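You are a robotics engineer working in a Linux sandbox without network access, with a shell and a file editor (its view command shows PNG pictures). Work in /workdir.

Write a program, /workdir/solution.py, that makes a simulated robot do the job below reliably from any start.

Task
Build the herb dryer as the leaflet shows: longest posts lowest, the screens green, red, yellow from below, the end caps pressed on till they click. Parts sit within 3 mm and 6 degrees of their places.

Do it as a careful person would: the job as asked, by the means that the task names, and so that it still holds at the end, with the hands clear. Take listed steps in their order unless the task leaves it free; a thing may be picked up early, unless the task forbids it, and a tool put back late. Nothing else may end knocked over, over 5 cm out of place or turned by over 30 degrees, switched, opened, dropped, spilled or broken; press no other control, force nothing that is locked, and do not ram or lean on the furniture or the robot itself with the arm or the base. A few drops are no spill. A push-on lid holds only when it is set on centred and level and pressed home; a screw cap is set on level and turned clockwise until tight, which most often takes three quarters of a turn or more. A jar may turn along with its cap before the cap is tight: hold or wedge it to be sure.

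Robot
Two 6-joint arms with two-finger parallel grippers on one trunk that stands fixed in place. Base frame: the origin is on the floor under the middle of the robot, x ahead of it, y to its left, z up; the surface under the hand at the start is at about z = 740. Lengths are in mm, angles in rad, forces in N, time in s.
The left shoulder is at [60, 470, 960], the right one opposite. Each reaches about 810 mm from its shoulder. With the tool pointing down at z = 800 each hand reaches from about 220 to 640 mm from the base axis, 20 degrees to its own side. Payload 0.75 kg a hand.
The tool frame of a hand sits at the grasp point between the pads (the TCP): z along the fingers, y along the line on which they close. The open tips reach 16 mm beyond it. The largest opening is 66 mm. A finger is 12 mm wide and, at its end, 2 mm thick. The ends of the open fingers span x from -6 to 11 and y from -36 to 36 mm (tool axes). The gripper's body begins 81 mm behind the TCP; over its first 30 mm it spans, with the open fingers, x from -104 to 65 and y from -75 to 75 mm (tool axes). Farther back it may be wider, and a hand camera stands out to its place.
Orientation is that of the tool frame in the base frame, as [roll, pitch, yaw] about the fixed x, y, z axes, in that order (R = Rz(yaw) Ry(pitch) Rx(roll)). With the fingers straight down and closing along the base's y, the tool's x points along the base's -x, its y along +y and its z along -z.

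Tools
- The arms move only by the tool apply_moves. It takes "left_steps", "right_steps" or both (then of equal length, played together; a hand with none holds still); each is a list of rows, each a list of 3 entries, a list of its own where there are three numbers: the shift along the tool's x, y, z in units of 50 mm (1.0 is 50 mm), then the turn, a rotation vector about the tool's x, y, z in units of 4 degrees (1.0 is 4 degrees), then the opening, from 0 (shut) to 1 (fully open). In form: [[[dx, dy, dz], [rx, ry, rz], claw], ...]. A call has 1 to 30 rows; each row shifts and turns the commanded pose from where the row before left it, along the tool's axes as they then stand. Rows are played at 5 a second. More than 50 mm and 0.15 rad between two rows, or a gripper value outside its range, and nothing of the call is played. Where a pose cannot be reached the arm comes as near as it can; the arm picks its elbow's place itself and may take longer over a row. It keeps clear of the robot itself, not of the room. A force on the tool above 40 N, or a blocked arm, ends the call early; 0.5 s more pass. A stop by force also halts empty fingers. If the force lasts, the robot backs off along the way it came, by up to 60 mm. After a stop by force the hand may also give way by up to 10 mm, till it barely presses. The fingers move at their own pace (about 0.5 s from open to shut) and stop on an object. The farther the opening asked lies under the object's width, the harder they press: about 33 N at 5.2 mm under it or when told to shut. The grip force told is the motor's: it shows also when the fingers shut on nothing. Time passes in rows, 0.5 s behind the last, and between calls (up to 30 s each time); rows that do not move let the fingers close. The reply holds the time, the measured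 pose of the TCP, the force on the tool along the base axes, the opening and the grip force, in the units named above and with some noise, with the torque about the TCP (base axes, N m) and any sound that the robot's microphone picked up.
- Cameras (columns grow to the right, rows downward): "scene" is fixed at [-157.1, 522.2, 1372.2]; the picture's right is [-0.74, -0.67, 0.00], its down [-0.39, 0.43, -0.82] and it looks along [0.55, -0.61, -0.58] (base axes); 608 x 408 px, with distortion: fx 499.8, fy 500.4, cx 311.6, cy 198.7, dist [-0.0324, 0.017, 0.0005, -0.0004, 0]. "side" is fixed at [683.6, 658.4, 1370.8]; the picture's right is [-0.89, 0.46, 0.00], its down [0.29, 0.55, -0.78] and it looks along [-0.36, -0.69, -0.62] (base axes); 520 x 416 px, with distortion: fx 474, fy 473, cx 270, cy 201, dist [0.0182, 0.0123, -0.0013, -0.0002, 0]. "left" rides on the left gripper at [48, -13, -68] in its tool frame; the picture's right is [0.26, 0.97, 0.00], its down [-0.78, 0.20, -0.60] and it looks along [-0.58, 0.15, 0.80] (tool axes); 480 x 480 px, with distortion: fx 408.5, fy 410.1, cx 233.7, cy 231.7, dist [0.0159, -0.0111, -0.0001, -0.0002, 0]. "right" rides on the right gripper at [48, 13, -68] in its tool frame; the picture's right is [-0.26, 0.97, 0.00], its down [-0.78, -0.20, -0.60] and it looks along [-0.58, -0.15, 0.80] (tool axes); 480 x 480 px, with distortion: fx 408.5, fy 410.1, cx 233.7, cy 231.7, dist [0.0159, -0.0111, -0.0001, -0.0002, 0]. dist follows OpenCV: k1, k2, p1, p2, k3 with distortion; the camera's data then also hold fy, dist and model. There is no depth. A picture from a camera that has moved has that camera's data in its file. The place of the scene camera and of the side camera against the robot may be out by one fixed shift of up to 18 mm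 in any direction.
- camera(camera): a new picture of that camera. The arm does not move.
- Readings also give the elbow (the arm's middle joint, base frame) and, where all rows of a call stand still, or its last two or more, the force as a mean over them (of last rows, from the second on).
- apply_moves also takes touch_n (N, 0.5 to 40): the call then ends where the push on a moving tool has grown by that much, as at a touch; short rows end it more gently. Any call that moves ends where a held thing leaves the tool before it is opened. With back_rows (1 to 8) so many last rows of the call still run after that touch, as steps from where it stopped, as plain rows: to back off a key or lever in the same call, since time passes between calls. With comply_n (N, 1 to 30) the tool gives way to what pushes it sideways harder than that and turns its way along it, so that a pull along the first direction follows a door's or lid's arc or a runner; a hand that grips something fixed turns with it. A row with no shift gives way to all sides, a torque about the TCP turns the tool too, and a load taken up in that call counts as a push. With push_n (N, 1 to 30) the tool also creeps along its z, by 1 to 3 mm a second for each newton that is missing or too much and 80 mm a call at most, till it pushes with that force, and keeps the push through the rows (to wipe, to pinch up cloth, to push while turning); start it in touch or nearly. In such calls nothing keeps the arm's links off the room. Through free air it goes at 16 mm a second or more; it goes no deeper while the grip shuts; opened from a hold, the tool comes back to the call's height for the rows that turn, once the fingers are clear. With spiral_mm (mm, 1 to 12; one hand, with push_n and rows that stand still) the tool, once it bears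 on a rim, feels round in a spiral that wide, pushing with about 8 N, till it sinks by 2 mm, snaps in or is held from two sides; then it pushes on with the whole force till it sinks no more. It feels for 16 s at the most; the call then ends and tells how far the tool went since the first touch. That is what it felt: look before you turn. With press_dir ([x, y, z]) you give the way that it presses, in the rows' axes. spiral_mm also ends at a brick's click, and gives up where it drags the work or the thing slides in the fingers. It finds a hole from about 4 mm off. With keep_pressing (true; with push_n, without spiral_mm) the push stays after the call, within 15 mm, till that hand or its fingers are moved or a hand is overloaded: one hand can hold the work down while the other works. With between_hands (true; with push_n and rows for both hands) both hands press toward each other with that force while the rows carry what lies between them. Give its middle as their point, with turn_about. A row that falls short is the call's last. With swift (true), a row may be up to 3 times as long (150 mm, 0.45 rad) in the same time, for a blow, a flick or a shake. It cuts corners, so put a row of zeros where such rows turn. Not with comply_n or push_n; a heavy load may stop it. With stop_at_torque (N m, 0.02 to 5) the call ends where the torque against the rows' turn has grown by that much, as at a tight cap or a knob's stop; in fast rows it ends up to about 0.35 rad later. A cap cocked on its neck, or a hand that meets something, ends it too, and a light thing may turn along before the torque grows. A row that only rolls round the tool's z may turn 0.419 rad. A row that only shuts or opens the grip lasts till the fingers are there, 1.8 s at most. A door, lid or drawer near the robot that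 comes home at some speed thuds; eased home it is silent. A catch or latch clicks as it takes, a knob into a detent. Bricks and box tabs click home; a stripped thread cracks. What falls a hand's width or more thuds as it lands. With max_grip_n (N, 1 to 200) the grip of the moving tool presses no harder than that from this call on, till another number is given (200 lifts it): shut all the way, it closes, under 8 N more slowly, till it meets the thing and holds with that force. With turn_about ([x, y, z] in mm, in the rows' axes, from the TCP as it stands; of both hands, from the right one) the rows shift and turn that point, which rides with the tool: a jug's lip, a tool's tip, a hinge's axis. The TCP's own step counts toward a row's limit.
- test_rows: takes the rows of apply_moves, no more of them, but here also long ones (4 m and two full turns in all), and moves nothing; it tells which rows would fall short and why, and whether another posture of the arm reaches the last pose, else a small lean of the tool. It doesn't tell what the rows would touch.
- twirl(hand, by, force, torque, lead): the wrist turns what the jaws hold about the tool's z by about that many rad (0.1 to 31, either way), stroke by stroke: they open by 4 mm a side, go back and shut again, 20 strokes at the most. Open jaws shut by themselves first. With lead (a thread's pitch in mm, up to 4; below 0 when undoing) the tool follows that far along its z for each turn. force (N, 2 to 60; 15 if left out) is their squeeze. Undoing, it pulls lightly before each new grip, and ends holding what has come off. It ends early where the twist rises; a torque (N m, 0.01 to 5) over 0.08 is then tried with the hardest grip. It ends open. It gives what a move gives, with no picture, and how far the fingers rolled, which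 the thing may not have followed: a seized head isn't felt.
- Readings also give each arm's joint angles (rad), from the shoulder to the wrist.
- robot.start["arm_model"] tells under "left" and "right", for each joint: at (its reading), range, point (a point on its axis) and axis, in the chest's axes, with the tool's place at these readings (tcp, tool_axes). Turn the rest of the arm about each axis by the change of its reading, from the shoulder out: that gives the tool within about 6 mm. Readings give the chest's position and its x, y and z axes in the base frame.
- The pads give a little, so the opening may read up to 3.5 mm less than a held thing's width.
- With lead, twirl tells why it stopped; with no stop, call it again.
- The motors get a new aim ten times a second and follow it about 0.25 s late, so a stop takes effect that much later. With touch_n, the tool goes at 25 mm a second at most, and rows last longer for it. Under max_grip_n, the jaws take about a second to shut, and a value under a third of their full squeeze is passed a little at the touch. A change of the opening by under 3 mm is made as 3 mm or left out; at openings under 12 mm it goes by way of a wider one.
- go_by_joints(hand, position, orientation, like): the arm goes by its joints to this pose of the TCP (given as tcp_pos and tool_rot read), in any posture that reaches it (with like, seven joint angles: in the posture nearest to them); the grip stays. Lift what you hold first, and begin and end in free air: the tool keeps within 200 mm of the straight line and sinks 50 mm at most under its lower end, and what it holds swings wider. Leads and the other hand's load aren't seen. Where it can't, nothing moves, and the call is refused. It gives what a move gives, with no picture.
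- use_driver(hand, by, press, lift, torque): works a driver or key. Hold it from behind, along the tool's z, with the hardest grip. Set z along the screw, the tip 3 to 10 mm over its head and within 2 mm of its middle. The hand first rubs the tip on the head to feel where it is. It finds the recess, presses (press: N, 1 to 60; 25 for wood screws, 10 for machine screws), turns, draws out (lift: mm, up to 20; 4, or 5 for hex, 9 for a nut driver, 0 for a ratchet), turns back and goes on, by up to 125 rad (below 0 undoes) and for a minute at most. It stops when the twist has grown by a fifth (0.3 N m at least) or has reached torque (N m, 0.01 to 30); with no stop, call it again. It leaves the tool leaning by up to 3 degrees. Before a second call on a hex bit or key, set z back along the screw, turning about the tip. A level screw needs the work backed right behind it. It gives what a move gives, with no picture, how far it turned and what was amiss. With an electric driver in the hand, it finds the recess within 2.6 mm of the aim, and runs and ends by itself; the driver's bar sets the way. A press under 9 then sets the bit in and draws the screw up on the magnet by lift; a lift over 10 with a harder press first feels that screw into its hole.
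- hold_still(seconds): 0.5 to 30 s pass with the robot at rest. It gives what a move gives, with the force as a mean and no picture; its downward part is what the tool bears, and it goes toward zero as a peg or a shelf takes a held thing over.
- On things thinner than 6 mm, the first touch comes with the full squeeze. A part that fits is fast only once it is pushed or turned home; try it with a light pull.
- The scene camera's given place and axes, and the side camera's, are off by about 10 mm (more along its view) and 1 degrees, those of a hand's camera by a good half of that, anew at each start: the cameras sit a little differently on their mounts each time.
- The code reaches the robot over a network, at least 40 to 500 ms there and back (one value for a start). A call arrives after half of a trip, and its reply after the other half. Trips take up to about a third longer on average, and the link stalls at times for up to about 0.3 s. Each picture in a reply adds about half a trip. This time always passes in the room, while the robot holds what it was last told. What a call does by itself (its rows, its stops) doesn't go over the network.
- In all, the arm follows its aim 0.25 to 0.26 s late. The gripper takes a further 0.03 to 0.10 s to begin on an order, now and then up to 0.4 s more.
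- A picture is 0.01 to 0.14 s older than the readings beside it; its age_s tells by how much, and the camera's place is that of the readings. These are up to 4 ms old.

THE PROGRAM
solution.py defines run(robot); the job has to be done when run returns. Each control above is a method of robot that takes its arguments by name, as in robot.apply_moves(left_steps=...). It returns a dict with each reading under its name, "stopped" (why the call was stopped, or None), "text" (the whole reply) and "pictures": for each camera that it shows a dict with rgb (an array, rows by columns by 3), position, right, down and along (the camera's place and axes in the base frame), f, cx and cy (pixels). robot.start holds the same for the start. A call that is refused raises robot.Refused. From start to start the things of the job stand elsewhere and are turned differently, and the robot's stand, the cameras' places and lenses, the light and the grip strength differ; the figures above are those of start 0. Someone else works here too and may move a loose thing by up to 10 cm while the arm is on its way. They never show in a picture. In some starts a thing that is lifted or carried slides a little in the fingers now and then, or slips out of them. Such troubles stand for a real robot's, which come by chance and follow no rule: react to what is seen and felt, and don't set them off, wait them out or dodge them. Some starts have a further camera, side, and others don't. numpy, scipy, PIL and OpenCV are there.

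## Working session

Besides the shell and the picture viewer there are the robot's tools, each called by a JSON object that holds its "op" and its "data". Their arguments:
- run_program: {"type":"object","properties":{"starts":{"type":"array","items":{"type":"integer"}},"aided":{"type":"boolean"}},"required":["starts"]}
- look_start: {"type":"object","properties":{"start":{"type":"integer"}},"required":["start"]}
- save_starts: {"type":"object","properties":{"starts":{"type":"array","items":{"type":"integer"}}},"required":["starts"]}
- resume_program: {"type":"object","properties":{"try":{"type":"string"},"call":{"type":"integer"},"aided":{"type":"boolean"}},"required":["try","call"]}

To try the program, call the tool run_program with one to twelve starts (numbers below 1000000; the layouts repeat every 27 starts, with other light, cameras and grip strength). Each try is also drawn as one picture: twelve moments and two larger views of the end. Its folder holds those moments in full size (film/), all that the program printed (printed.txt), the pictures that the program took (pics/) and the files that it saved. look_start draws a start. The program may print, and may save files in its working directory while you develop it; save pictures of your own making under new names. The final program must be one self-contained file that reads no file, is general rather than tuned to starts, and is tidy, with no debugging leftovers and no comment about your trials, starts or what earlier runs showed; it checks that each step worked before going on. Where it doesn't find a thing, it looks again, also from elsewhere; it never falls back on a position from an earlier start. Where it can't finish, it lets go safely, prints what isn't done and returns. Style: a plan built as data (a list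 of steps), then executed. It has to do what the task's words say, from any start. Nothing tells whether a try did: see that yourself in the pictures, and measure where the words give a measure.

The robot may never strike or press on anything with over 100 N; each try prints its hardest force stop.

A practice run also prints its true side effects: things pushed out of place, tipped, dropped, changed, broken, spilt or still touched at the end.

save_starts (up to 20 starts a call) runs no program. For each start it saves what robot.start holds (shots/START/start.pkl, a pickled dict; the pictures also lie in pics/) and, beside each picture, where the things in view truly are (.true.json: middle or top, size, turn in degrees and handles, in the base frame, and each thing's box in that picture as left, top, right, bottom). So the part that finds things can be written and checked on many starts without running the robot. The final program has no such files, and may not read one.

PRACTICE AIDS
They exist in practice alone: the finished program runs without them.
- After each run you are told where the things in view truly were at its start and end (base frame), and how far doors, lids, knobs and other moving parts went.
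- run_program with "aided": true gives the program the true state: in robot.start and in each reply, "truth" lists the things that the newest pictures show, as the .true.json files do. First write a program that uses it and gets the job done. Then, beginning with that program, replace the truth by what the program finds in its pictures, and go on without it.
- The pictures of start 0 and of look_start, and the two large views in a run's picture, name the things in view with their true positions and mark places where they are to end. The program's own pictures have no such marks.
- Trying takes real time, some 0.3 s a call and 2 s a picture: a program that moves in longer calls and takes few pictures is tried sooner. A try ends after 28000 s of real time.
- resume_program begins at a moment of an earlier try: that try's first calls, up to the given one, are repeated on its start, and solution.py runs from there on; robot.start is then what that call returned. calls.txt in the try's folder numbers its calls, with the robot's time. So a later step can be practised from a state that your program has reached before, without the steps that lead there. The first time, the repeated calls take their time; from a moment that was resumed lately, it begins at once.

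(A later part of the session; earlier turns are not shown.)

```bash
cd /workdir; cat mod/d_vision.py mod/d_xcalib.py mod/e_plan.py mod/f_site.py
```

```text
# ---------------------------------------------------------------- pictures

Fit = namedtuple("Fit", "pose share seen information")
GAMMA = 2.2
SCATTER = np.vstack([np.zeros(6), np.random.default_rng(0).normal(size=(1000, 6))])


class View:
    """A picture without its distortion, with the camera's pose and the pixels that no finger hides."""

    def __init__(self, picture):
        self.focal = np.array([picture["f"], picture.get("fy", picture["f"])])
        self.centre = np.array([picture["cx"], picture["cy"]])
        self.size = np.array(picture["rgb"].shape[1::-1])
        K = np.array([[self.focal[0], 0, self.centre[0]], [0, self.focal[1], self.centre[1]], [0, 0, 1]])
        lens = np.array(picture.get("dist", np.zeros(5)), float)
        grid = cv2.initUndistortRectifyMap(K, lens, None, K, tuple(self.size.tolist()), cv2.CV_32FC1)
        light = cv2.remap((picture["rgb"].astype(np.float32) / 255) ** GAMMA, *grid, cv2.INTER_CUBIC,
                          borderMode=cv2.BORDER_REPLICATE)
        self.light = np.maximum(cv2.GaussianBlur(light, (0, 0), 0.7), 0)
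        self.image = 255 * self.light ** (1 / GAMMA)
        u, _, vt = np.linalg.svd(np.c_[picture["right"], picture["down"], picture["along"]])
        self.told = self.pose = frame(u @ vt, picture["position"])
        self.free = np.ones(light.shape[:2], bool)
        self.fields = {}

    def pixels(self, points):
        """Where points in the camera's axes show."""
        return points[..., :2] / np.maximum(points[..., 2:], 1) * self.focal + self.centre

    def at(self, layer, pixels):
        index = np.clip(np.round(pixels), 0, self.size - 1).astype(int)
        return layer[index[..., 1], index[..., 0]]

    def shows(self, pixels):
        return ((pixels > 3) & (pixels < self.size - 4)).all(-1) & self.at(self.free, pixels)

    def sample(self, pixels):
        flat = pixels.astype(np.float32).reshape(len(pixels), -1, 2)
        found = cv2.remap(self.light, flat, None, cv2.INTER_LINEAR, borderMode=cv2.BORDER_REPLICATE)
        return found.reshape(pixels.shape[:-1] + (3,))

    def field(self, blur):
        """Edge strength (0 to 1) with twice the edge's direction as its phase, spread over `blur` pixels."""
        if not self.fields:
            smooth = cv2.GaussianBlur(self.image, (0, 0), 0.8)
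            gx, gy = (cv2.Sobel(smooth, cv2.CV_32F, dx, 1 - dx) / 8 for dx in (1, 0))
            square = ((gy - 1j * gx) ** 2).sum(2)
            strength = np.sqrt(np.abs(square))
            grain = np.percentile(strength[self.free], 30)
            around = cv2.GaussianBlur(np.minimum(strength, 4 + grain), (0, 0), 4)
            sharp = np.maximum(strength - 0.6 * around - grain, 0)
            self.fields[0] = (square / (strength ** 2 + 1e-6) * sharp / (sharp + 1.5) * self.free).astype(np.complex64)
        if blur not in self.fields:
            pairs = self.fields[0][..., None].view(np.float32)
            self.fields[blur] = cv2.GaussianBlur(pairs, (0, 0), blur).view(np.complex64)[..., 0] * np.hypot(1, blur / 2, dtype=np.float32)
        return self.fields[blur]

    def edges(self, pixels, normals, reach):
        """Offset along each normal to the likeliest edge, and that edge's contrast."""
        steps = np.arange(-reach - 2, reach + 2.01, 0.5)
        across = pixels[:, None] + steps[:, None] * normals[:, None]
        along = normals[:, None, ::-1] * [-1, 1]
        profile = sum(self.sample(across + k * along) for k in (-1, 0, 1)) / 3
        slope, steps = distance(profile[:, 3:], profile[:, :-3]) / 1.5, (steps[3:] + steps[:-3]) / 2
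        peaks = (slope[:, 1:-1] >= slope[:, :-2]) & (slope[:, 1:-1] > slope[:, 2:])
        level = (profile[:, 4:-1] + profile[:, 1:-4]).mean(2) / 2 + 0.004
        contrast = peaks * slope[:, 1:-1] * 255 / GAMMA * level ** (1 / GAMMA - 1)
        merit = np.sqrt(contrast) * np.exp(-0.5 * (steps[1:-1] / (0.8 * reach + 0.5)) ** 2)
        rows, best = np.arange(len(pixels)), merit.argmax(1) + 1
        before, peak, after = (slope[rows, best + k] for k in (-1, 0, 1))
        finer = np.clip(0.5 * (before - after) / np.minimum(before - 2 * peak + after, -1e-9), -0.5, 0.5)
        return steps[best] + 0.5 * finer, contrast[rows, best - 1]

    def match(self, T, outline, blur):
        """For many poses in the camera's axes: the outline's summed edge response and its length in view."""
        field, (width, height) = self.field(blur), self.size
        K = np.array([[self.focal[0], 0, self.centre[0]], [0, self.focal[1], self.centre[1]], [0, 0, 1]])
        points = np.c_[outline.points, np.ones(len(outline.points))].T.astype(np.float32)
        tangents = outline.tangents.T.astype(np.float32)
        sums, lengths, chunk = np.zeros(len(T)), np.zeros(len(T)), 40000 // points.shape[1] + 1
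        for i in range(0, len(T), chunk):
            P = (K @ T[i:i + chunk, :3]).astype(np.float32).transpose(1, 0, 2).reshape(-1, 4)
            x, y, z = (P @ points).reshape(3, -1, points.shape[1])
            dx, dy, dz = (P[:, :3] @ tangents).reshape(3, -1, points.shape[1])
            z = np.maximum(z, 1)
            u, v = x / z, y / z
            way = ((dx - u * dz) + 1j * (dy - v * dz)) / np.float32(self.focal[0])
            inside = (u > 2) & (u < width - 3) & (v > 2) & (v < height - 3)
            index = np.where(inside, (v + 0.5).astype(np.int32) * width + (u + 0.5).astype(np.int32), 0)
            length = np.abs(way) * (inside & self.free.take(index))
            response = (field.take(index) * np.conj(way * way)).real / (np.abs(way) ** 2 + 1e-6)
            sums[i:i + chunk], lengths[i:i + chunk] = (response * length).sum(1), length.sum(1)
        return sums, lengths

    def climb(self, outline, T, spread, blurs):
        """Searches round T, in ever tighter clouds of poses, for the pose that matches the edges best."""
        middle, shape, enough = np.zeros(6), np.eye(6), None
        for blur in blurs:
            tries = middle + SCATTER @ shape.T
            sums, lengths = self.match(T @ nudge(tries * spread), outline, blur)
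            enough = enough or 0.3 * lengths.max() + 1e-6
            elite = tries[np.argsort(0.002 * (tries ** 2).sum(1) - sums / (lengths + enough))[:25]]
            middle = elite[0]
            shape = np.linalg.cholesky(0.7 * np.cov(elite.T) + 0.05 * shape @ shape.T)
        return T @ nudge(middle * spread)

    def align(self, outline_from, T, spread, reaches, start=None):
        """Fits a model's pose in the camera's axes to the edges; it is expected within `spread` of T."""
        prior, expected, T = np.diag(np.asarray(spread, float) ** -2), T, T if start is None else start
        for reach in reaches:
            points, tangents = outline_from(inv(T)[:3, 3])
            seen = apply(T, points)
            pixels = self.pixels(seen)
            way = (self.pixels(seen + 0.01 * tangents @ T[:3, :3].T) - pixels) * 100
            keep = self.shows(pixels) & (seen[:, 2] > 25)
            if keep.sum() < 6:
                return Fit(T, 0.0, 0.0, 0 * prior)
            points, seen, pixels, way = points[keep], seen[keep], pixels[keep], way[keep]
            length = distance(way) * seen[:, 2] / self.focal[0]
            normals = unit(way[:, ::-1] * [1, -1])
            offsets, contrast = self.edges(pixels, normals, reach)
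            scaled = normals * self.focal / seen[:, 2:]
            gradient = np.c_[scaled, -(scaled * seen[:, :2]).sum(1) / seen[:, 2]] @ T[:3, :3]
            J, strayed = np.c_[np.cross(points, gradient), gradient], between(expected, T)
            trust, misses = 2 * np.minimum(length, 1) * np.minimum(contrast / 5, 1) ** 2, offsets
            for _ in range(5):
                weights = trust / (1 + (misses / (0.2 * reach + 0.1)) ** 2)
                information = J.T @ (weights[:, None] * J)
                change = np.linalg.solve(information + prior, J.T @ (weights * offsets) - prior @ strayed)
                misses = offsets - J @ change
            T = T @ nudge(change)
        self.last = pixels, misses, contrast, points
        hits = (np.abs(misses) < 1) * np.minimum(contrast / 3, 1)
        return Fit(T, (hits * length).sum() / length.sum(), length.sum(), information)


def finger_outline(width):
    """The fingers' straight edges, in the tool's axes."""
    parts = []
    for side in (1, -1):
        outer, back, near, far, root = np.array([(8.6, 1.9, 16.06), (13.45, 12.5, -8), (8.6, -0.14, 16.06),
                                                 (-1.25, -0.14, 16.06), (-21.6, 5.6, -40)]) * [1, side, 1]
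        lines = joined([edge(outer, back, 1.2), edge(near, far, 1.2), edge(far, root, 1.8)])
        parts.append(carried(frame(p=(0, side * width / 2, 0)), lines))
    return joined(parts)


def mask_fingers(view, mount, width):
    """Marks the pixels that the fingers hide."""
    corners = np.array([(8.6, 1.9, 16), (8.6, -0.1, 16), (-1.3, -0.1, 16), (-1.3, 2, 16), (-33, 9, -70),
                        (13.5, 12.5, -8), (18, 3.5, -20), (17, 20, -22)])
    knuckle = np.array([(18, 4, -22), (17, 19, -22), (24, 4.5, -29), (24, 19, -29), (29, 6, -42), (29, 22, -42),
                        (24, 7, -58), (-33, 9, -70), (-33, 40, -70)])
    mask = np.zeros(view.free.shape, np.uint8)
    for side, part in product((1, -1), (corners, knuckle)):
        pixels = view.pixels(apply(inv(mount), (part + [0, width / 2, 0]) * [1, side, 1]))
        cv2.fillConvexPoly(mask, cv2.convexHull(np.round(pixels).astype(np.int32)), 1)
    view.free = cv2.dilate(mask, np.ones((9, 9))) == 0


# ---------------------------------------------------------------- the hand cameras

Sighting = namedtuple("Sighting", "q pose root")
CALIBRATION_SPREAD = np.array([0.06, 0.008, 0.008, 0.04, 0.04, 0.04, 40, 40, 15, 0.006, 0.006, 0.006, 6, 6, 6])


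def grid(*ranges):
    """All combinations of the values from -limit to limit, for each (limit, step)."""
    axes = [np.arange(-int(limit / step), int(limit / step) + 1) * step for limit, step in ranges]
    return np.stack(np.meshgrid(*axes, indexing="ij"), -1).reshape(-1, len(axes))


def thinned(outline, count):
    return chosen(outline, np.linspace(0, len(outline.points) - 1, min(count, len(outline.points))).astype(int))


def about(pivot, outline_from):
    """The same model with `pivot` as its origin."""
    return lambda eye: carried(inv(pivot), outline_from(apply(pivot, eye)))


def best_match(view, T, outline, blur):
    sums, lengths = view.match(T, outline, blur)
    return T[np.argmax(sums / (lengths + 0.3 * lengths.max() + 1e-6))]


def sighting(q, pose, information, noise):
    loosened = np.linalg.solve(np.eye(6) + information * np.repeat(noise, 3) ** 2, information)
    values, vectors = np.linalg.eigh((loosened + loosened.T) / 2)
    return Sighting(q, pose, np.sqrt(np.maximum(values, 0))[:, None] * vectors.T)


class Eye:
    """A hand camera. From its sightings of the fingers and the plate it calibrates itself and its arm."""

    def __init__(self, arm):
        self.arm = arm
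        self.blank = View(arm.robot.start["pictures"][arm.hand])
        self.told_mount = self.mount = inv(arm.reading) @ self.blank.told
        mask_fingers(self.blank, self.mount, FULL_OPENING)
        self.of_fingers, self.of_plate = [], []
        self.errors = np.zeros(15)

    def look(self):
        arm = self.arm
        view = View(arm.robot.camera(camera=arm.hand)["pictures"][arm.hand])
        arm.read(view.told @ inv(self.told_mount), arm.q)
        view.q, view.width = arm.q, arm.width
        self.place(view)
        return view

    def place(self, view):
        view.pose = self.arm.pose(view.q) @ self.mount
        mask_fingers(view, self.mount, view.width)

    def sight_fingers(self, view):
        """Finds the camera's place on the gripper from the edges of the open fingers."""
        view.free, view.fields = np.ones_like(view.free), {}
        outline = carried(inv(self.mount), finger_outline(view.width))
        start = np.eye(4)
        if not self.of_fingers:
            start = best_match(view, frame(p=grid((15, 0.8), (15, 0.8), (14, 2))), thinned(outline, 50), 3)
        fit = view.align(lambda eye: outline, np.eye(4), [0.008] * 3 + [8] * 3, (8, 6, 4, 3, 2, 2), start)
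        if fit.share > 0.6:
            self.of_fingers.append(sighting(None, self.mount @ inv(fit.pose), fit.information, (0.001, 0.15)))
            self.calibrate()
        view.fields = {}
        self.place(view)

    def sight_plate(self, view, plate, start=None):
        """Finds the camera's pose from the plate; true if it showed well."""
        model = about(inv(plate) @ view.pose, PLATE.outline)
        if start is None:
            outline = thinned(model(np.zeros(3)), 120)
            start = best_match(view, frame(rot(grid((0.09, 0.006), (0.09, 0.006), (0.06, 0.02)))), outline, 2.5)
            middle = frame(p=(inv(view.pose) @ plate)[:3, 3])
            start = view.climb(carried(inv(middle), outline), start @ middle, [0.02, 0.02, 0.015, 2, 2, 6],
                               (2.5, 2.5, 1.5, 1.5)) @ inv(middle)
        fit = view.align(model, start, [0.08] * 3 + [30] * 3, (5, 4, 3, 2, 2))
        if fit.share < 0.65 or fit.seen < 100:
            return False
        self.of_plate.append(sighting(view.q, view.pose @ inv(fit.pose), fit.information, (0.0007, 0.2)))
        self.calibrate()
        return True

    def misses(self, errors):
        mount, misses = self.told_mount @ nudge(errors[9:]), [errors / CALIBRATION_SPREAD]
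        misses += [s.root @ between(mount, s.pose) for s in self.of_fingers]
        if self.of_plate:
            q, poses, roots = (np.array(column) for column in zip(*self.of_plate))
            cameras = shifted(forward(self.arm.hand, q + errors[:6]), errors[6:9]) @ mount
            misses.append((roots @ between(cameras, poses)[..., None]).ravel())
        return np.concatenate(misses)

    def calibrate(self):
        for loss in ("linear", "soft_l1"):
            self.errors = least_squares(self.misses, self.errors, x_scale=CALIBRATION_SPREAD, loss=loss, f_scale=2).x
        self.arm.offsets, self.arm.base = self.errors[:6], self.errors[6:9]
        self.mount = self.told_mount @ nudge(self.errors[9:])


def find_plate(view):
    """The plate's pose in the camera's axes, or None."""
    spots = grid((260, 6), (420, 6)) + [520, 0]
    spots = np.vstack([np.c_[spots, np.full(len(spots), PLATE_TOP + z)] for z in (-30, 0, 30)])
    brightness = view.image.mean(2)
    plain = cv2.blur(np.abs(view.field(0)), (9, 9)) < 0.12
    grey = plain & (np.ptp(view.image, axis=2) < 0.25 * brightness) & (brightness < 1.2 * np.median(brightness[view.free]))
    middle = np.c_[grid((36, 18), (36, 18)), np.zeros(25)]
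    pixels = view.pixels(apply(inv(view.pose), spots[:, None] + middle))
    shown = view.shows(pixels)
    spots = spots[(shown.sum(1) > 18) & ((shown & view.at(grey, pixels)).sum(1) > 0.8 * shown.sum(1))]
    outline, found = joined(rectangle(*PLATE.half, 0, 22)), []
    for yaw in np.radians(np.arange(-90, 90, 6) if len(spots) else []):
        T = inv(view.pose) @ frame(turn(2, yaw), spots)
        sums, lengths = view.match(T, outline, 4)
        merits = sums / (lengths + 8)
        for _ in range(3):
            best = merits.argmax()
            found.append((merits[best], T[best]))
            merits[distance(spots[:, :2], spots[best, :2]) < 60] = -1
    found.sort(key=lambda candidate: -candidate[0])
    near = [view.climb(thinned(PLATE.outline(inv(T)[:3, 3]), 120), T, [0.05, 0.05, 0.04, 8, 8, 12], (4, 4, 2.5, 2.5, 1.5, 1.5))
            for _, T in found[:5]]
    fits = [view.align(PLATE.outline, T, [0.08] * 3 + [30] * 3, (5, 4, 3, 2, 2)) for T in near]
    fits = [fit for fit in fits if fit.share > 0.74 and fit.seen > 130]
    return max(fits, key=lambda fit: fit.share).pose if fits else None


# ---------------------------------------------------------------- planning grasps and ways

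SPINS = frame(turn(2, np.radians(np.arange(0, 360, 10))))
FAR = 25.0      # gaps wider than this count as free


def least_gaps(T, spheres, solids, floor=TABLE):
    """For each pose, how near its balls (shared, or a set for each pose) come to the solids."""
    centres = (T[:, None, :3, :3] @ spheres[..., :3, None])[..., 0] + T[:, None, :3, 3]
    radii = np.broadcast_to(spheres[..., 3], centres.shape[:2]).ravel()
    centres = centres.reshape(-1, 3)
    gaps = np.minimum(centres[:, 2] - radii - floor, FAR)
    if solids:
        low = np.flatnonzero(centres[:, 2] - radii < max(top_of(solid) for solid in solids) + FAR)
        x, y, z = centres[low].T
        reach = radii[low] + FAR
        for solid in solids:
            middle, extent = solid.pose[:3, 3], np.abs(solid.pose[:3, :3]) @ solid.half
            near = low[(np.abs(x - middle[0]) < extent[0] + reach) & (np.abs(y - middle[1]) < extent[1] + reach)
                       & (z < middle[2] + extent[2] + reach)]
            gaps[near] = np.minimum(gaps[near], gap_to(solid, centres[near]) - radii[near])
    return gaps.reshape(len(T), -1)


def top_of(solid):
    return solid.pose[2, 3] + np.abs(solid.pose[2, :3]) @ solid.half


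def opened(hand, opening):
    spheres, opens = GRIPPER[hand]
    return spheres + np.asarray(opening)[..., None, None] * opens[:, None] * [0, 1, 0, 0]


GRIPPER = {hand: gripper_balls(hand) for hand in SIDE}
ALLOWANCE = np.clip((16 - GRIPPER["left"][0][:, 2]) / 6, 0.8, 6)      # the least gap that each ball must keep


def crowding(gaps):
    """The cost of coming near things; infinite at a touch."""
    least = gaps.min(-1)
    return np.where(least > 0, 12 / (2.5 + np.abs(least)), np.inf)


def posture_cost(q):
    margin = joint_margin(q)
    q = np.nan_to_num(q)
    cost = (0.06 / (0.02 + np.abs(margin)) + 0.25 / (0.05 + np.abs(q[..., 4])) + 0.35 / np.maximum(q[..., 2] - 0.2, 0.01)
            + 0.5 * np.abs(q[..., 3]) + 0.15 * np.abs(q[..., 5]))
    return np.where(margin > 0.02, cost, np.inf)


def way_in(T):
    """The direction from which the open fingers come down on a part."""
    return unit(UP - T[..., :3, 1] * T[..., 2:3, 1])


def stations(arm, kind, pose, grasps, solids):
    """For each grasp of a part at this pose: the cost, and the joint angles of the best posture."""
    T = (pose @ (SPINS if kind.round else SPINS[:1]))[None] @ grasps.pose[:, None]
    q = np.stack([arm.solve(T, bend) for bend in (1, -1)], 2)
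    raised = np.stack([arm.solve(shifted(T, 40 * UP), bend) for bend in (1, -1)], 2)
    cost = (posture_cost(q) + posture_cost(raised)) / 2
    cost[np.nan_to_num(np.abs(raised - q).max(-1)) > 0.5] = np.inf
    solids = solids + moved_solids(pose, kind.solids)
    for height in (0, 8, 18, 35):
        g, s = np.nonzero(np.isfinite(cost).any(2))
        if len(g):
            at = shifted(T[g, s], height * way_in(T[g, s]))
            gaps = least_gaps(at, opened(arm.hand, grasps.opening[g]), solids) - ALLOWANCE
            cost[g, s] += crowding(gaps)[:, None] * (0.2 if height else 1)
    cost, q = cost.reshape(len(T), -1), q.reshape(len(T), -1, 6)
    best = np.arange(len(T)), cost.argmin(1)
    return cost[best], q[best]


def forearm_gaps(arm, q, solids):
    """For each posture, how near the forearm comes to the solids."""
    elbow, wrist, _ = links(arm.hand, q + arm.offsets)
    centres = wrist[:, None] + np.linspace(0.15, 1, 6)[:, None] * (elbow - wrist)[:, None] + arm.base
    spheres = np.concatenate([centres, np.full(centres.shape[:2] + (1,), 38.0)], -1)
    return least_gaps(frame(p=np.zeros((len(q), 3))), spheres, solids).min(1)


# ---------------------------------------------------------------- what stands where

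class Part:
    def __init__(self, kind, pose):
        self.kind, self.pose, self.built = kind, pose, False

    @property
    def solids(self):
        return moved_solids(self.pose, self.kind.solids)


def assembly(parts, origin):
    """The outline of several parts as one model about `origin`."""
    def outline(eye):
        poses = [inv(origin) @ part.pose for part in parts]
        whole = joined([carried(T, part.kind.outline(apply(inv(T), eye))) for part, T in zip(parts, poses)])
        solids = [solid for part, T in zip(parts, poses) for solid in moved_solids(T, part.kind.solids)]
        return chosen(whole, ~hidden(eye, whole.points, solids))
    return outline


def locate(view, model, pose, spread, blockers=(), blurs=(4, 2.5, 2.5, 1.5, 1.5)):
    """Fits a model that is expected within `spread` of `pose` to a picture."""
    blockers = moved_solids(inv(pose), blockers)

    def outline(eye):
        whole = model(eye)
        return chosen(whole, ~hidden(eye, whole.points, blockers))

    T = inv(view.pose) @ pose
    seen = outline(inv(T)[:3, 3])
    if len(seen.points) < 6:
        return Fit(pose, 0.0, 0.0, np.zeros((6, 6)))
    fit = view.align(outline, T, spread, (4, 3, 2, 2), view.climb(thinned(seen, 140), T, np.array(spread), blurs))
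    return fit._replace(pose=view.pose @ fit.pose)


class Site:
    """The plate, the parts, and the room that the arms must keep out of."""

    def __init__(self, plate):
        self.plate, self.parts = Part(PLATE, plate), []
        self.fixed = []

    def solids(self, *without):
        return self.fixed + [solid for part in [self.plate] + self.parts if part not in without for solid in part.solids]

    def bearing(self, goal):
        """The parts that make up the dryer's top, on which a part with this goal is set."""
        built = [part for part in self.parts if part.built]
        floor = max([self.plate] + [part for part in built if not part.kind.round], key=lambda part: part.pose[2, 3])
        return [floor] + [part for part in built if part.kind.round and part.pose[2, 3] + part.kind.height > floor.pose[2, 3]]
```

```bash
cd /workdir; cat mod/g_hand.py exp/common.py exp/e7.py exp/v1.py; cat lib.py see.py
```

```text
# ---------------------------------------------------------------- one hand at work

ROUND_WEIGHTS = np.array([25, 25, 4, 1, 1, 0.5])       # how much an error of turn and of place counts
FRAME_WEIGHTS = np.array([50, 50, 80, 1, 1, 0.5])
GRIP_FORCE = 200
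WIDE = 22.0     # the gap that an arm keeps while it swings


class Hand(Arm):
    """An arm with its camera and the part that it holds."""

    def __init__(self, robot, hand):
        super().__init__(robot, hand)
        self.eye = Eye(self)
        self.part = self.held = self.pinched = self.site = self.other = None
        self.error = np.zeros(3)

    def body(self, margin=0):
        """The arm as solids; the gripper's come last."""
        elbow, wrist, _ = links(self.hand, self.q)
        limbs = [box(p - 42, p + 42) for p in np.linspace(elbow, wrist, 5) + self.base]
        gap = self.width / 2
        gripper = [box((-110, -75, -200), (65, 75, -70)), box((-32, -gap - 24, -70), (30, gap + 24, -18)),
                   box((-16, -gap - 13, -18), (19, gap + 13, 16))]
        return [solid._replace(half=solid.half + margin) for solid in limbs + moved_solids(self.pose(), gripper)]

    def gaps(self, path, solids):
        """For each posture, how near the arm and its load come to the solids."""
        spheres = opened(self.hand, self.opening)
        if self.part:
            spheres = np.vstack([spheres, np.c_[apply(self.held, self.part.kind.balls[:, :3]), self.part.kind.balls[:, 3]]])
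        return np.minimum(least_gaps(self.pose(path), spheres, solids).min(1), forearm_gaps(self, path, solids))

    def exits(self, q, solids):
        """Joint paths from posture q into free air: straight up, and then with the arm drawn in."""
        rising, found = [q], []
        while len(rising) < 9:
            higher = self.solve_near(shifted(self.pose(rising[-1]), 25 * UP), rising[-1])
            if joint_margin(higher) < 0.01 or np.abs(higher - rising[-1]).max() > 0.3:
                break
            rising.append(higher)
        for count in range(1, len(rising) + 1):
            drawn_in = rising[count - 1] + np.arange(1, 13)[:, None] * [0, -0.08, 0.04, 0, 0, 0]
            path = np.vstack([rising[:count], drawn_in[joint_margin(drawn_in) > 0.01]])
            gaps = self.gaps(path, solids)
            fine = np.minimum.accumulate(gaps) > min(gaps[0], 8) - 1
            found += [path[:end] for end in range(count, len(path) + 1, 3) if fine[end - 1] and gaps[end - 1] > WIDE]
        return sorted(found, key=len)[:12] + found[-3:]

    def route(self, start, goal, solids):
        """The shortest way out, across and in that keeps well clear of the solids, or None."""
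        for out, back in sorted(product(self.exits(start, solids), self.exits(goal, solids)), key=lambda pair: sum(map(len, pair))):
            count = int(np.abs(back[-1] - out[-1]).max() / 0.04) + 2
            if self.gaps(np.linspace(out[-1], back[-1], count), solids).min() > WIDE:
                return out, back[::-1]
        return None

    def travel(self, *goals):
        """Goes to the first of these postures to which there is a free way."""
        solids = self.site.solids(self.part) + self.other.body()
        way = next(filter(None, (self.route(self.q, goal, solids) for goal in goals)), None)
        if not way:
            raise Trouble("no free way")
        up, down = way
        if len(up) > 1:
            self.follow(up[1:])
        self.swing(down[0])
        if len(down) > 1:
            self.follow(down[1:])

    def settle(self, held, goal, weights, within, tries):
        """Trims the arm's place until the pose that rides on the tool is near enough to its goal."""
        for _ in range(tries):
            if distance(weights * motion(self.pose() @ held, goal)) < within:
                return
            self.trim(held, goal, weights)

    def pick(self, part, grasps, choice, q):
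        """Looks closely at a part, grips it and lifts it."""
        grasp = inv(part.pose) @ self.pose(q)
        self.travel(self.solve_near(shifted(self.pose(q), 45 * way_in(self.pose(q))), q))
        self.opening = FULL_OPENING
        self.grip(grasps.opening[choice] + 10)
        fit = locate(self.eye.look(), part.kind.outline, part.pose, [0.005, 0.005, 0.03, 3, 3, 0.5], self.site.solids(part))
        LOG_('pick', fit.share, fit.pose[:3, 3] - part.pose[:3, 3])
        part.pose = fit.pose
        T = part.pose @ grasp
        self.opening = grasps.opening[choice]
        self.go(shifted(T, 14 * way_in(T)), 12)
        self.go(shifted(T, 2 * way_in(T)), 6)
        self.settle(np.eye(4), T, np.array([20, 20, 20, 1, 1, 0.7]), 1.5, 3)
        LOG_('at', between(T, self.pose())[3:])
        self.grip(0, max_grip_n=GRIP_FORCE)
        self.play([self.aim] * 2)
        self.part, self.held = part, inv(self.pose()) @ part.pose
        self.pinched = (self.held @ grasp)[:3, 3] + [3.5, 0, 8]
        self.held[1, 3] -= self.pinched[1]
        self.pinched[1] = 0
        self.go(shifted(self.pose(), 35 * UP), 10)
        LOG_('width', self.width)

    def vantages(self, target, ranges, keep_out=()):
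        """Postures in free air from which the camera looks at the target."""
        heading = np.arctan2(*(target - SHOULDER[self.hand])[1::-1])
        away, tilt, yaw, roll = np.array(list(product(ranges, np.arange(-0.2, 1, 0.22), (-0.9, -0.45, 0, 0.45, 0.9),
                                                      (-1.2, -0.6, 0, 0.6, 1.2)))).T
        R = turn(2, heading + yaw) @ turn(1, np.pi - tilt) @ turn(2, roll)
        sight = apply(self.eye.mount, away[:, None] * unit([0, -0.12, 1]))
        q = self.solve(frame(R, target - (R @ sight[..., None])[..., 0]), 1)
        q = q[(joint_margin(q) > 0.1) & (np.abs(q[:, 3]) < 1.5) & (q[:, 4] > 0.2)]
        return q[self.gaps(q, self.site.solids(self.part) + self.other.body() + list(keep_out)) >= FAR]

    def watch(self, goal):
        """Goes to where the camera has the best view of the other hand's load and of what it is set on."""
        load = self.other.load()
        keep_out = [box(goal[:3, 3] - [95, 120, 60], goal[:3, 3] + [95, 120, 70])] + self.other.body(25)
        options = self.vantages(goal[:3, 3] + 15 * UP, (210, 260, 320), keep_out)
        points = np.vstack([apply(goal, CORNERS + z * UP) for z in (-20, 5, 25, 60)])
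        costs = []
        for q in options:
            camera = self.pose(q) @ self.eye.mount
            shown = self.eye.blank.shows(self.eye.blank.pixels(apply(inv(camera), points)))
            shown &= ~hidden(camera[:3, 3], points, self.other.body()[-2:])
            away = camera[:3, 3] - goal[:3, 3]
            costs.append(distance(away) / 80 + 8 * abs(unit(away)[2] - 0.62) - 0.4 * shown.sum() + 0.3 * posture_cost(q))
        self.grip(FULL_OPENING)
        self.travel(*options[np.argsort(costs)[:4]])

    def load(self):
        return moved_solids(self.pose() @ self.held, self.part.kind.solids)

    def find_load(self, view, slack, blockers=()):
        """The pose of the held part in a picture, or None."""
        pivot = frame(p=self.pinched)
        model = about(inv(self.held) @ pivot, self.part.kind.outline)
        spread = np.array([0.03, 0.08, 0.03, 2.5, 0.7, 2.5] if self.part.kind.round else [0.05, 0.08, 0.03, 3, 3, 3]) * slack
        fit = locate(view, model, self.pose() @ pivot, spread, blockers, blurs=(6, 4, 4, 2.5, 2.5, 1.5, 1.5))
        change = inv(self.pose()) @ fit.pose @ inv(pivot)
        LOG_('load', fit.share, fit.seen, np.degrees(between(pivot, change @ pivot)[:3]), between(pivot, change @ pivot)[3:])
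        return fit.pose @ inv(pivot) @ self.held if fit.share > 0.55 else None

    def find_goal(self, view, goal, blockers):
        """Where a goal on the dryer lies in a picture."""
        bearing = self.site.bearing(goal)
        fit = locate(view, assembly(bearing, goal), goal, [0.005, 0.005, 0.01, 2, 2, 1.5], blockers + self.site.solids(self.part, *bearing))
        LOG_('goal', fit.share, fit.seen, fit.pose[:3, 3] - goal[:3, 3], np.degrees(between(goal, fit.pose)[:3]))
        return fit.pose if fit.share > 0.5 else goal

    def sight(self, goal, slack):
        """Measures how the load lies to its goal: a round part by this hand's camera, a frame by the other's."""
        watcher = self if self.part.kind.round else self.other
        view, gripper = watcher.eye.look(), [] if watcher is self else self.body()[-3:]
        seen = self.find_load(view, slack, gripper)
        if seen is None:
            return False
        there = self.find_goal(view, goal, gripper + moved_solids(seen, self.part.kind.solids))
        if watcher is self:
            self.held, self.error = inv(self.pose()) @ seen, there[:3, 3] - goal[:3, 3]
        else:
            self.held, self.error = inv(self.pose()) @ goal @ inv(there) @ seen, np.zeros(3)
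        return True

    def facing(self, goal):
        """The goal, turned about its axis as the held part is if that part is round."""
        if not self.part.kind.round:
            return goal
        R = goal[:3, :3].T @ (self.pose() @ self.held)[:3, :3]
        return goal @ frame(turn(2, np.arctan2(R[1, 0] - R[0, 1], R[0, 0] + R[1, 1])))

    def carry(self, pose, step=20.0, **options):
        return self.go(pose @ inv(self.held), step, **options)

    def seat(self, nominal, pin, q):
        """Threads the held part onto pins of this length, and checks that it is down."""
        kind = self.part.kind
        weights = ROUND_WEIGHTS if kind.round else FRAME_WEIGHTS
        if kind.round:
            seen = self.find_load(self.eye.look(), 1)
            if seen is not None:
                self.held = inv(self.pose()) @ seen
        self.travel(self.solve_near(shifted(self.pose(q), (pin + 35) * UP), q))
        if not kind.round:
            self.other.watch(nominal)
            self.sight(nominal, 1)
        self.carry(shifted(self.facing(nominal), (pin + 10) * UP), 10)
        for attempt in range(6):
            self.sight(nominal, 0.6)
            goal = self.facing(shifted(nominal, self.error))
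            height = lambda: (self.pose() @ self.held)[2, 3] - goal[2, 3]
            off = lambda: motion(goal, self.pose() @ self.held) * [57, 57, 57, 1, 1, 1]
            self.carry(shifted(goal, (pin + 4.5) * UP))
            self.settle(self.held, shifted(goal, (pin + 3) * UP), weights, 1.3, 4)
            LOG_('hover', off())
            self.trim(self.held, shifted(goal, (pin - 3) * UP), weights, free=False)
            LOG_('  down', off(), self.force)
            self.trim(self.held, shifted(goal, (pin - 7) * UP), weights, free=False)
            LOG_('  down', off(), self.force)
            if kind is CAP:
                return attempt
            if height() < pin - 4:
                self.carry(shifted(goal, -1 * UP), 6, free=False)
                LOG_('  seat', off(), self.force)
                self.sight(nominal, 0.6)
                LOG_('  seen', off())
                if height() < pin - 5:
                    return attempt
            self.carry(shifted(goal, (pin + 10) * UP), 6)
        raise Trouble("it does not go onto its pins")

    def let_go(self, pose, opening):
        self.grip(opening)
        self.part.pose, self.part = pose, None
        T = self.pose()
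        self.go(shifted(T, 45 * way_in(T)), 10)


import pickle, traceback
np.set_printoptions(precision=1, suppress=True, linewidth=200)
LOG, TEXT, SHEETS = [], [], []
def LOG_(*a):
    TEXT.append('%4d %6.1f ' % (len(LOG), LOG[-1][2].get('time', 0) if LOG else 0) + ' '.join('%.2f' % x if isinstance(x, (float, np.floating)) else str(x) for x in a))
class Spy:
    def __init__(s, robot): s.robot, s.start, s.Refused = robot, robot.start, robot.Refused
    def __getattr__(s, name):
        def call(**k):
            r = getattr(s.robot, name)(**k); LOG.append((name, k, r))
            extra = [l for l in r['text'].split('\n') if any(w in l.lower() for w in ('sound', 'click', 'thud', 'heard'))]
            if r['stopped'] or extra: LOG_('!!', name, r['stopped'], extra)
            return r
        return call
_align = View.align
def _spy_align(self, *a, **k):
    self.last = None; f = _align(self, *a, **k)
    if self.last is not None:
        if not SHEETS or SHEETS[-1][1] is not self: SHEETS.append((len(LOG), self, []))
        SHEETS[-1][2].append(self.last[:3])
    return f
View.align = _spy_align
def dump():
    pickle.dump(LOG, open('log.pkl', 'wb')); open('log.txt', 'w').write('\n'.join(TEXT) + '\n')
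    pickle.dump({n: l for n, v, l in SHEETS}, open('fits.pkl', 'wb'))
KINDS = {k.name: k for k in (LONG, MEDIUM, SHORT)}
KINDS.update({'green drying screen': GREEN, 'red drying screen': RED, 'yellow drying screen': YELLOW, 'muslin cover': COVER})
def true_things(robot):
    out = []
    for t in robot.start['truth']:
        if t['name'] not in KINDS: continue
        k = KINDS[t['name']]; c = np.array(t['centre'], float)
        if t['tilt'] > 45:
            R = turn(2, np.radians(t['yaw'])) @ turn(1, np.pi / 2); out.append([k, frame(R, c - R[:, 2] * k.height / 2)])
        else: out.append([k, frame(p=[c[0], c[1], t['foot_top_z'][0]])])
    off = [p for k, p in out if k is GREEN][0][:3, 3] - [360, 265, 760]
    for x, y in ((330, -118), (330, -66), (330, -14), (333, 141)): out.append([CAP, frame(p=off + [x, y, 752])])
    return out, off
def truth_near(reply, kind, p):
    c = [t for t in reply.get('truth', []) if KINDS.get(t['name'], CAP) is kind]
    if not c: return None
    t = min(c, key=lambda t: distance(t['centre'], p)); return np.array(t['centre']) - p, t['tilt'], t['foot_top_z']
def calibrate(h, plate):
    Q = h.vantages(plate[:3, 3], (190, 260, 330)); done = [Q[np.argmin(np.abs(Q[:, 3]) + np.abs(Q[:, 5]) - h.pose(Q)[:, 2, 3] / 200)]]
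    for n in range(7): done.append(Q[np.argmax(np.min([distance(Q * [3, 2, 2, 1, 1, 1], q * [3, 2, 2, 1, 1, 1]) for q in done], 0))])
    for n, q in enumerate(done):
        h.travel(q); v = h.eye.look()
        if n < 3: h.eye.sight_fingers(v)
        if not h.eye.of_plate:
            T = find_plate(v)
            if T is not None and (v.pose @ T)[0, 0] < 0: T = T @ frame(turn(2, np.pi))
            ok = T is not None and h.eye.sight_plate(v, plate, T @ inv(plate) @ v.pose)
        else: ok = h.eye.sight_plate(v, plate)
    LOG_('cal', h.hand, len(h.eye.of_plate), len(h.eye.of_fingers), np.degrees(h.offsets), h.base, h.eye.mount[:3, 3], np.std(h.eye.misses(h.eye.errors)))

def run(robot):
    global GRIP_FORCE
    robot = Spy(robot); things, off = true_things(robot)
    hands = {h: Hand(robot, h) for h in SIDE}; plate = frame(p=off + [460, -40, PLATE_TOP])
    site = Site(plate); site.parts = [Part(k, p) for k, p in things]
    site.fixed = [box(off + [290, -450, 740], off + [607, 370, 752]), box(off + [700, -200, 740], off + [900, 200, 950])]
    for h, o in zip(hands.values(), list(hands.values())[::-1]): h.site, h.other = site, o
    park = {h: inverse(h, frame(turn(2, -0.3 * SIDE[h]) @ np.diag([-1., 1, -1]), [330, 420 * SIDE[h], 1050])) for h in SIDE}
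    try:
        for h in hands.values(): h.swing(park[h.hand])
        for h in hands.values():
            site.fixed.append(box((200, -600, 740), (800, 500, 850))); calibrate(h, plate); h.travel(park[h.hand]); site.fixed.pop()
        z = 0; steps = []
        for post_, fr in ((LONG, GREEN), (MEDIUM, RED), (SHORT, YELLOW)):
            steps += [(post_, c + z * UP, 10.3) for c in CORNERS[[0, 2, 1, 3]]] + [(fr, (z + post_.seat) * UP, post_.height - post_.seat)]; z += post_.seat + fr.seat
        steps += [(COVER, z * UP, 19)] + [(CAP, c + (z + 9) * UP, 10) for c in CORNERS[[0, 2, 1, 3]]]
        last = None
        for n, (kind, at, pin) in enumerate(steps[:NSTEPS]):
            goal = plate @ frame(p=at); G = kind.grasps(False); best = None; G = variant(n, kind, G)
            for h in hands.values():
                c2, q2 = stations(h, kind, goal, G, site.solids())
                for part in site.parts:
                    if part.kind is kind and not part.built and part.pose[2, 2] > 0.9:
                        c1, q1 = stations(h, kind, part.pose, G, site.solids(part))
                        cost = c1 + c2 + G.cost + 0.5 * (G.pose[:, 1, 1] < 0); g = cost.argmin()
                        if best is None or cost[g] < best[0]: best = (cost[g], h, part, g, q1[g], q2[g])
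            cost, h, part, g, q1, q2 = best
            LOG_('==', n, kind.name, h.hand, 'cost', cost, part.pose[:3, 3], 'tilt %.0f' % np.degrees(np.arccos(-G.pose[g, 2, 2])), 'flip', G.pose[g, 1, 1], G.pose[g, :3, 3], G.opening[g], 'F', GRIP_FORCE, q1, q2)
            if not np.isfinite(cost): break
            if distance(h.other.q, park[h.other.hand]) > .2: h.other.travel(park[h.other.hand])
            h.pick(part, G, g, q1); tries = h.seat(goal, pin, q2)
            if kind is CAP: press(h, goal)
            h.let_go(goal, G.opening[g]); part.built = True
            h.eye.look(); t = truth_near(LOG[-1][2], kind, goal[:3, 3] + kind.height / 2 * UP); LOG_('  end', t); print(n, tries, t and t[0], end='; ')
    except Exception as e:
        LOG_(traceback.format_exc()); print('EXC', repr(e)[:200])
    finally: dump()

def press(h, goal):
    off = lambda: motion(goal, h.pose() @ h.held)[3:]
    for f in (8, 16, 26):
        h.play([h.aim] * 8, push_n=f, press_dir=(h.pose()[:3, :3].T @ -UP).tolist())
        LOG_('  push', f, off(), h.force, h.reply['text'].split('chest axes')[-1].split('\n')[1:], h.reply['text'][:h.reply['text'].find('time')])
        h.play([h.aim] * 2); LOG_('  rest', off(), h.force)
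        if 'click' in LOG[-2][2]['text']: break
    h.sight(goal, 0.6); LOG_('  seen', off() - h.error)
NSTEPS = 20
def variant(n, kind, G):
    global GRIP_FORCE
    GRIP_FORCE = 200 if not kind.round or kind is CAP else 14
    return G
# offline helpers
import glob,pickle,json,time,sys
for f in sorted(glob.glob('/workdir/mod/*.py')): exec(compile(open(f).read(),f,'exec'))
np.set_printoptions(precision=2,suppress=True,linewidth=200)
def drawfit(v,s=1.5,gamma=0.7,last=None):
    im=(255*(np.clip(v.image,0,255)[...,::-1]/255)**gamma).astype(np.uint8); im[~v.free]=(im[~v.free]*0.6+[60,0,0]).astype(np.uint8)
    im=cv2.resize(im,None,fx=s,fy=s,interpolation=cv2.INTER_CUBIC)
    for l in (last or ([v.last] if hasattr(v,'last') else [])):
        for p,m,c in zip(*l[:3]): cv2.circle(im,tuple(np.round((p+.5)*s-.5).astype(int).tolist()),1,(0,255,0) if abs(m)<1 and c>2 else (0,0,255),-1)
    return im
def sheet(ims,cols,name='v/a.png'):
    h=max(i.shape[0] for i in ims); w=max(i.shape[1] for i in ims); M=np.zeros(((len(ims)+cols-1)//cols*h,cols*w,3),np.uint8)
    for k,i in enumerate(ims): M[k//cols*h:k//cols*h+i.shape[0],k%cols*w:k%cols*w+i.shape[1]]=i
    cv2.imwrite(name,M)
# see.py RUN cols scale idx...   (idx = log index printed in log.txt; suffix r = raw)
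from lib import *
run=sys.argv[1]; d=run if run.startswith('/') else f'runs/{run}'
L=pickle.load(open(d+'/log.pkl','rb')); F=pickle.load(open(d+'/fits.pkl','rb')); ims=[]; s=float(sys.argv[3])
for a in sys.argv[4:]:
    i=int(a.rstrip('r')); j=max(k for k in range(i) if L[k][0]=='camera'); v=View(list(L[j][2]['pictures'].values())[0])
    im=drawfit(v,s,0.75,last=[] if a.endswith('r') else F.get(j+1,[])[-6:]); cv2.putText(im,str(j+1),(3,14),0,.5,(0,255,255),1); ims.append(im)
sheet(ims,int(sys.argv[2]))
```

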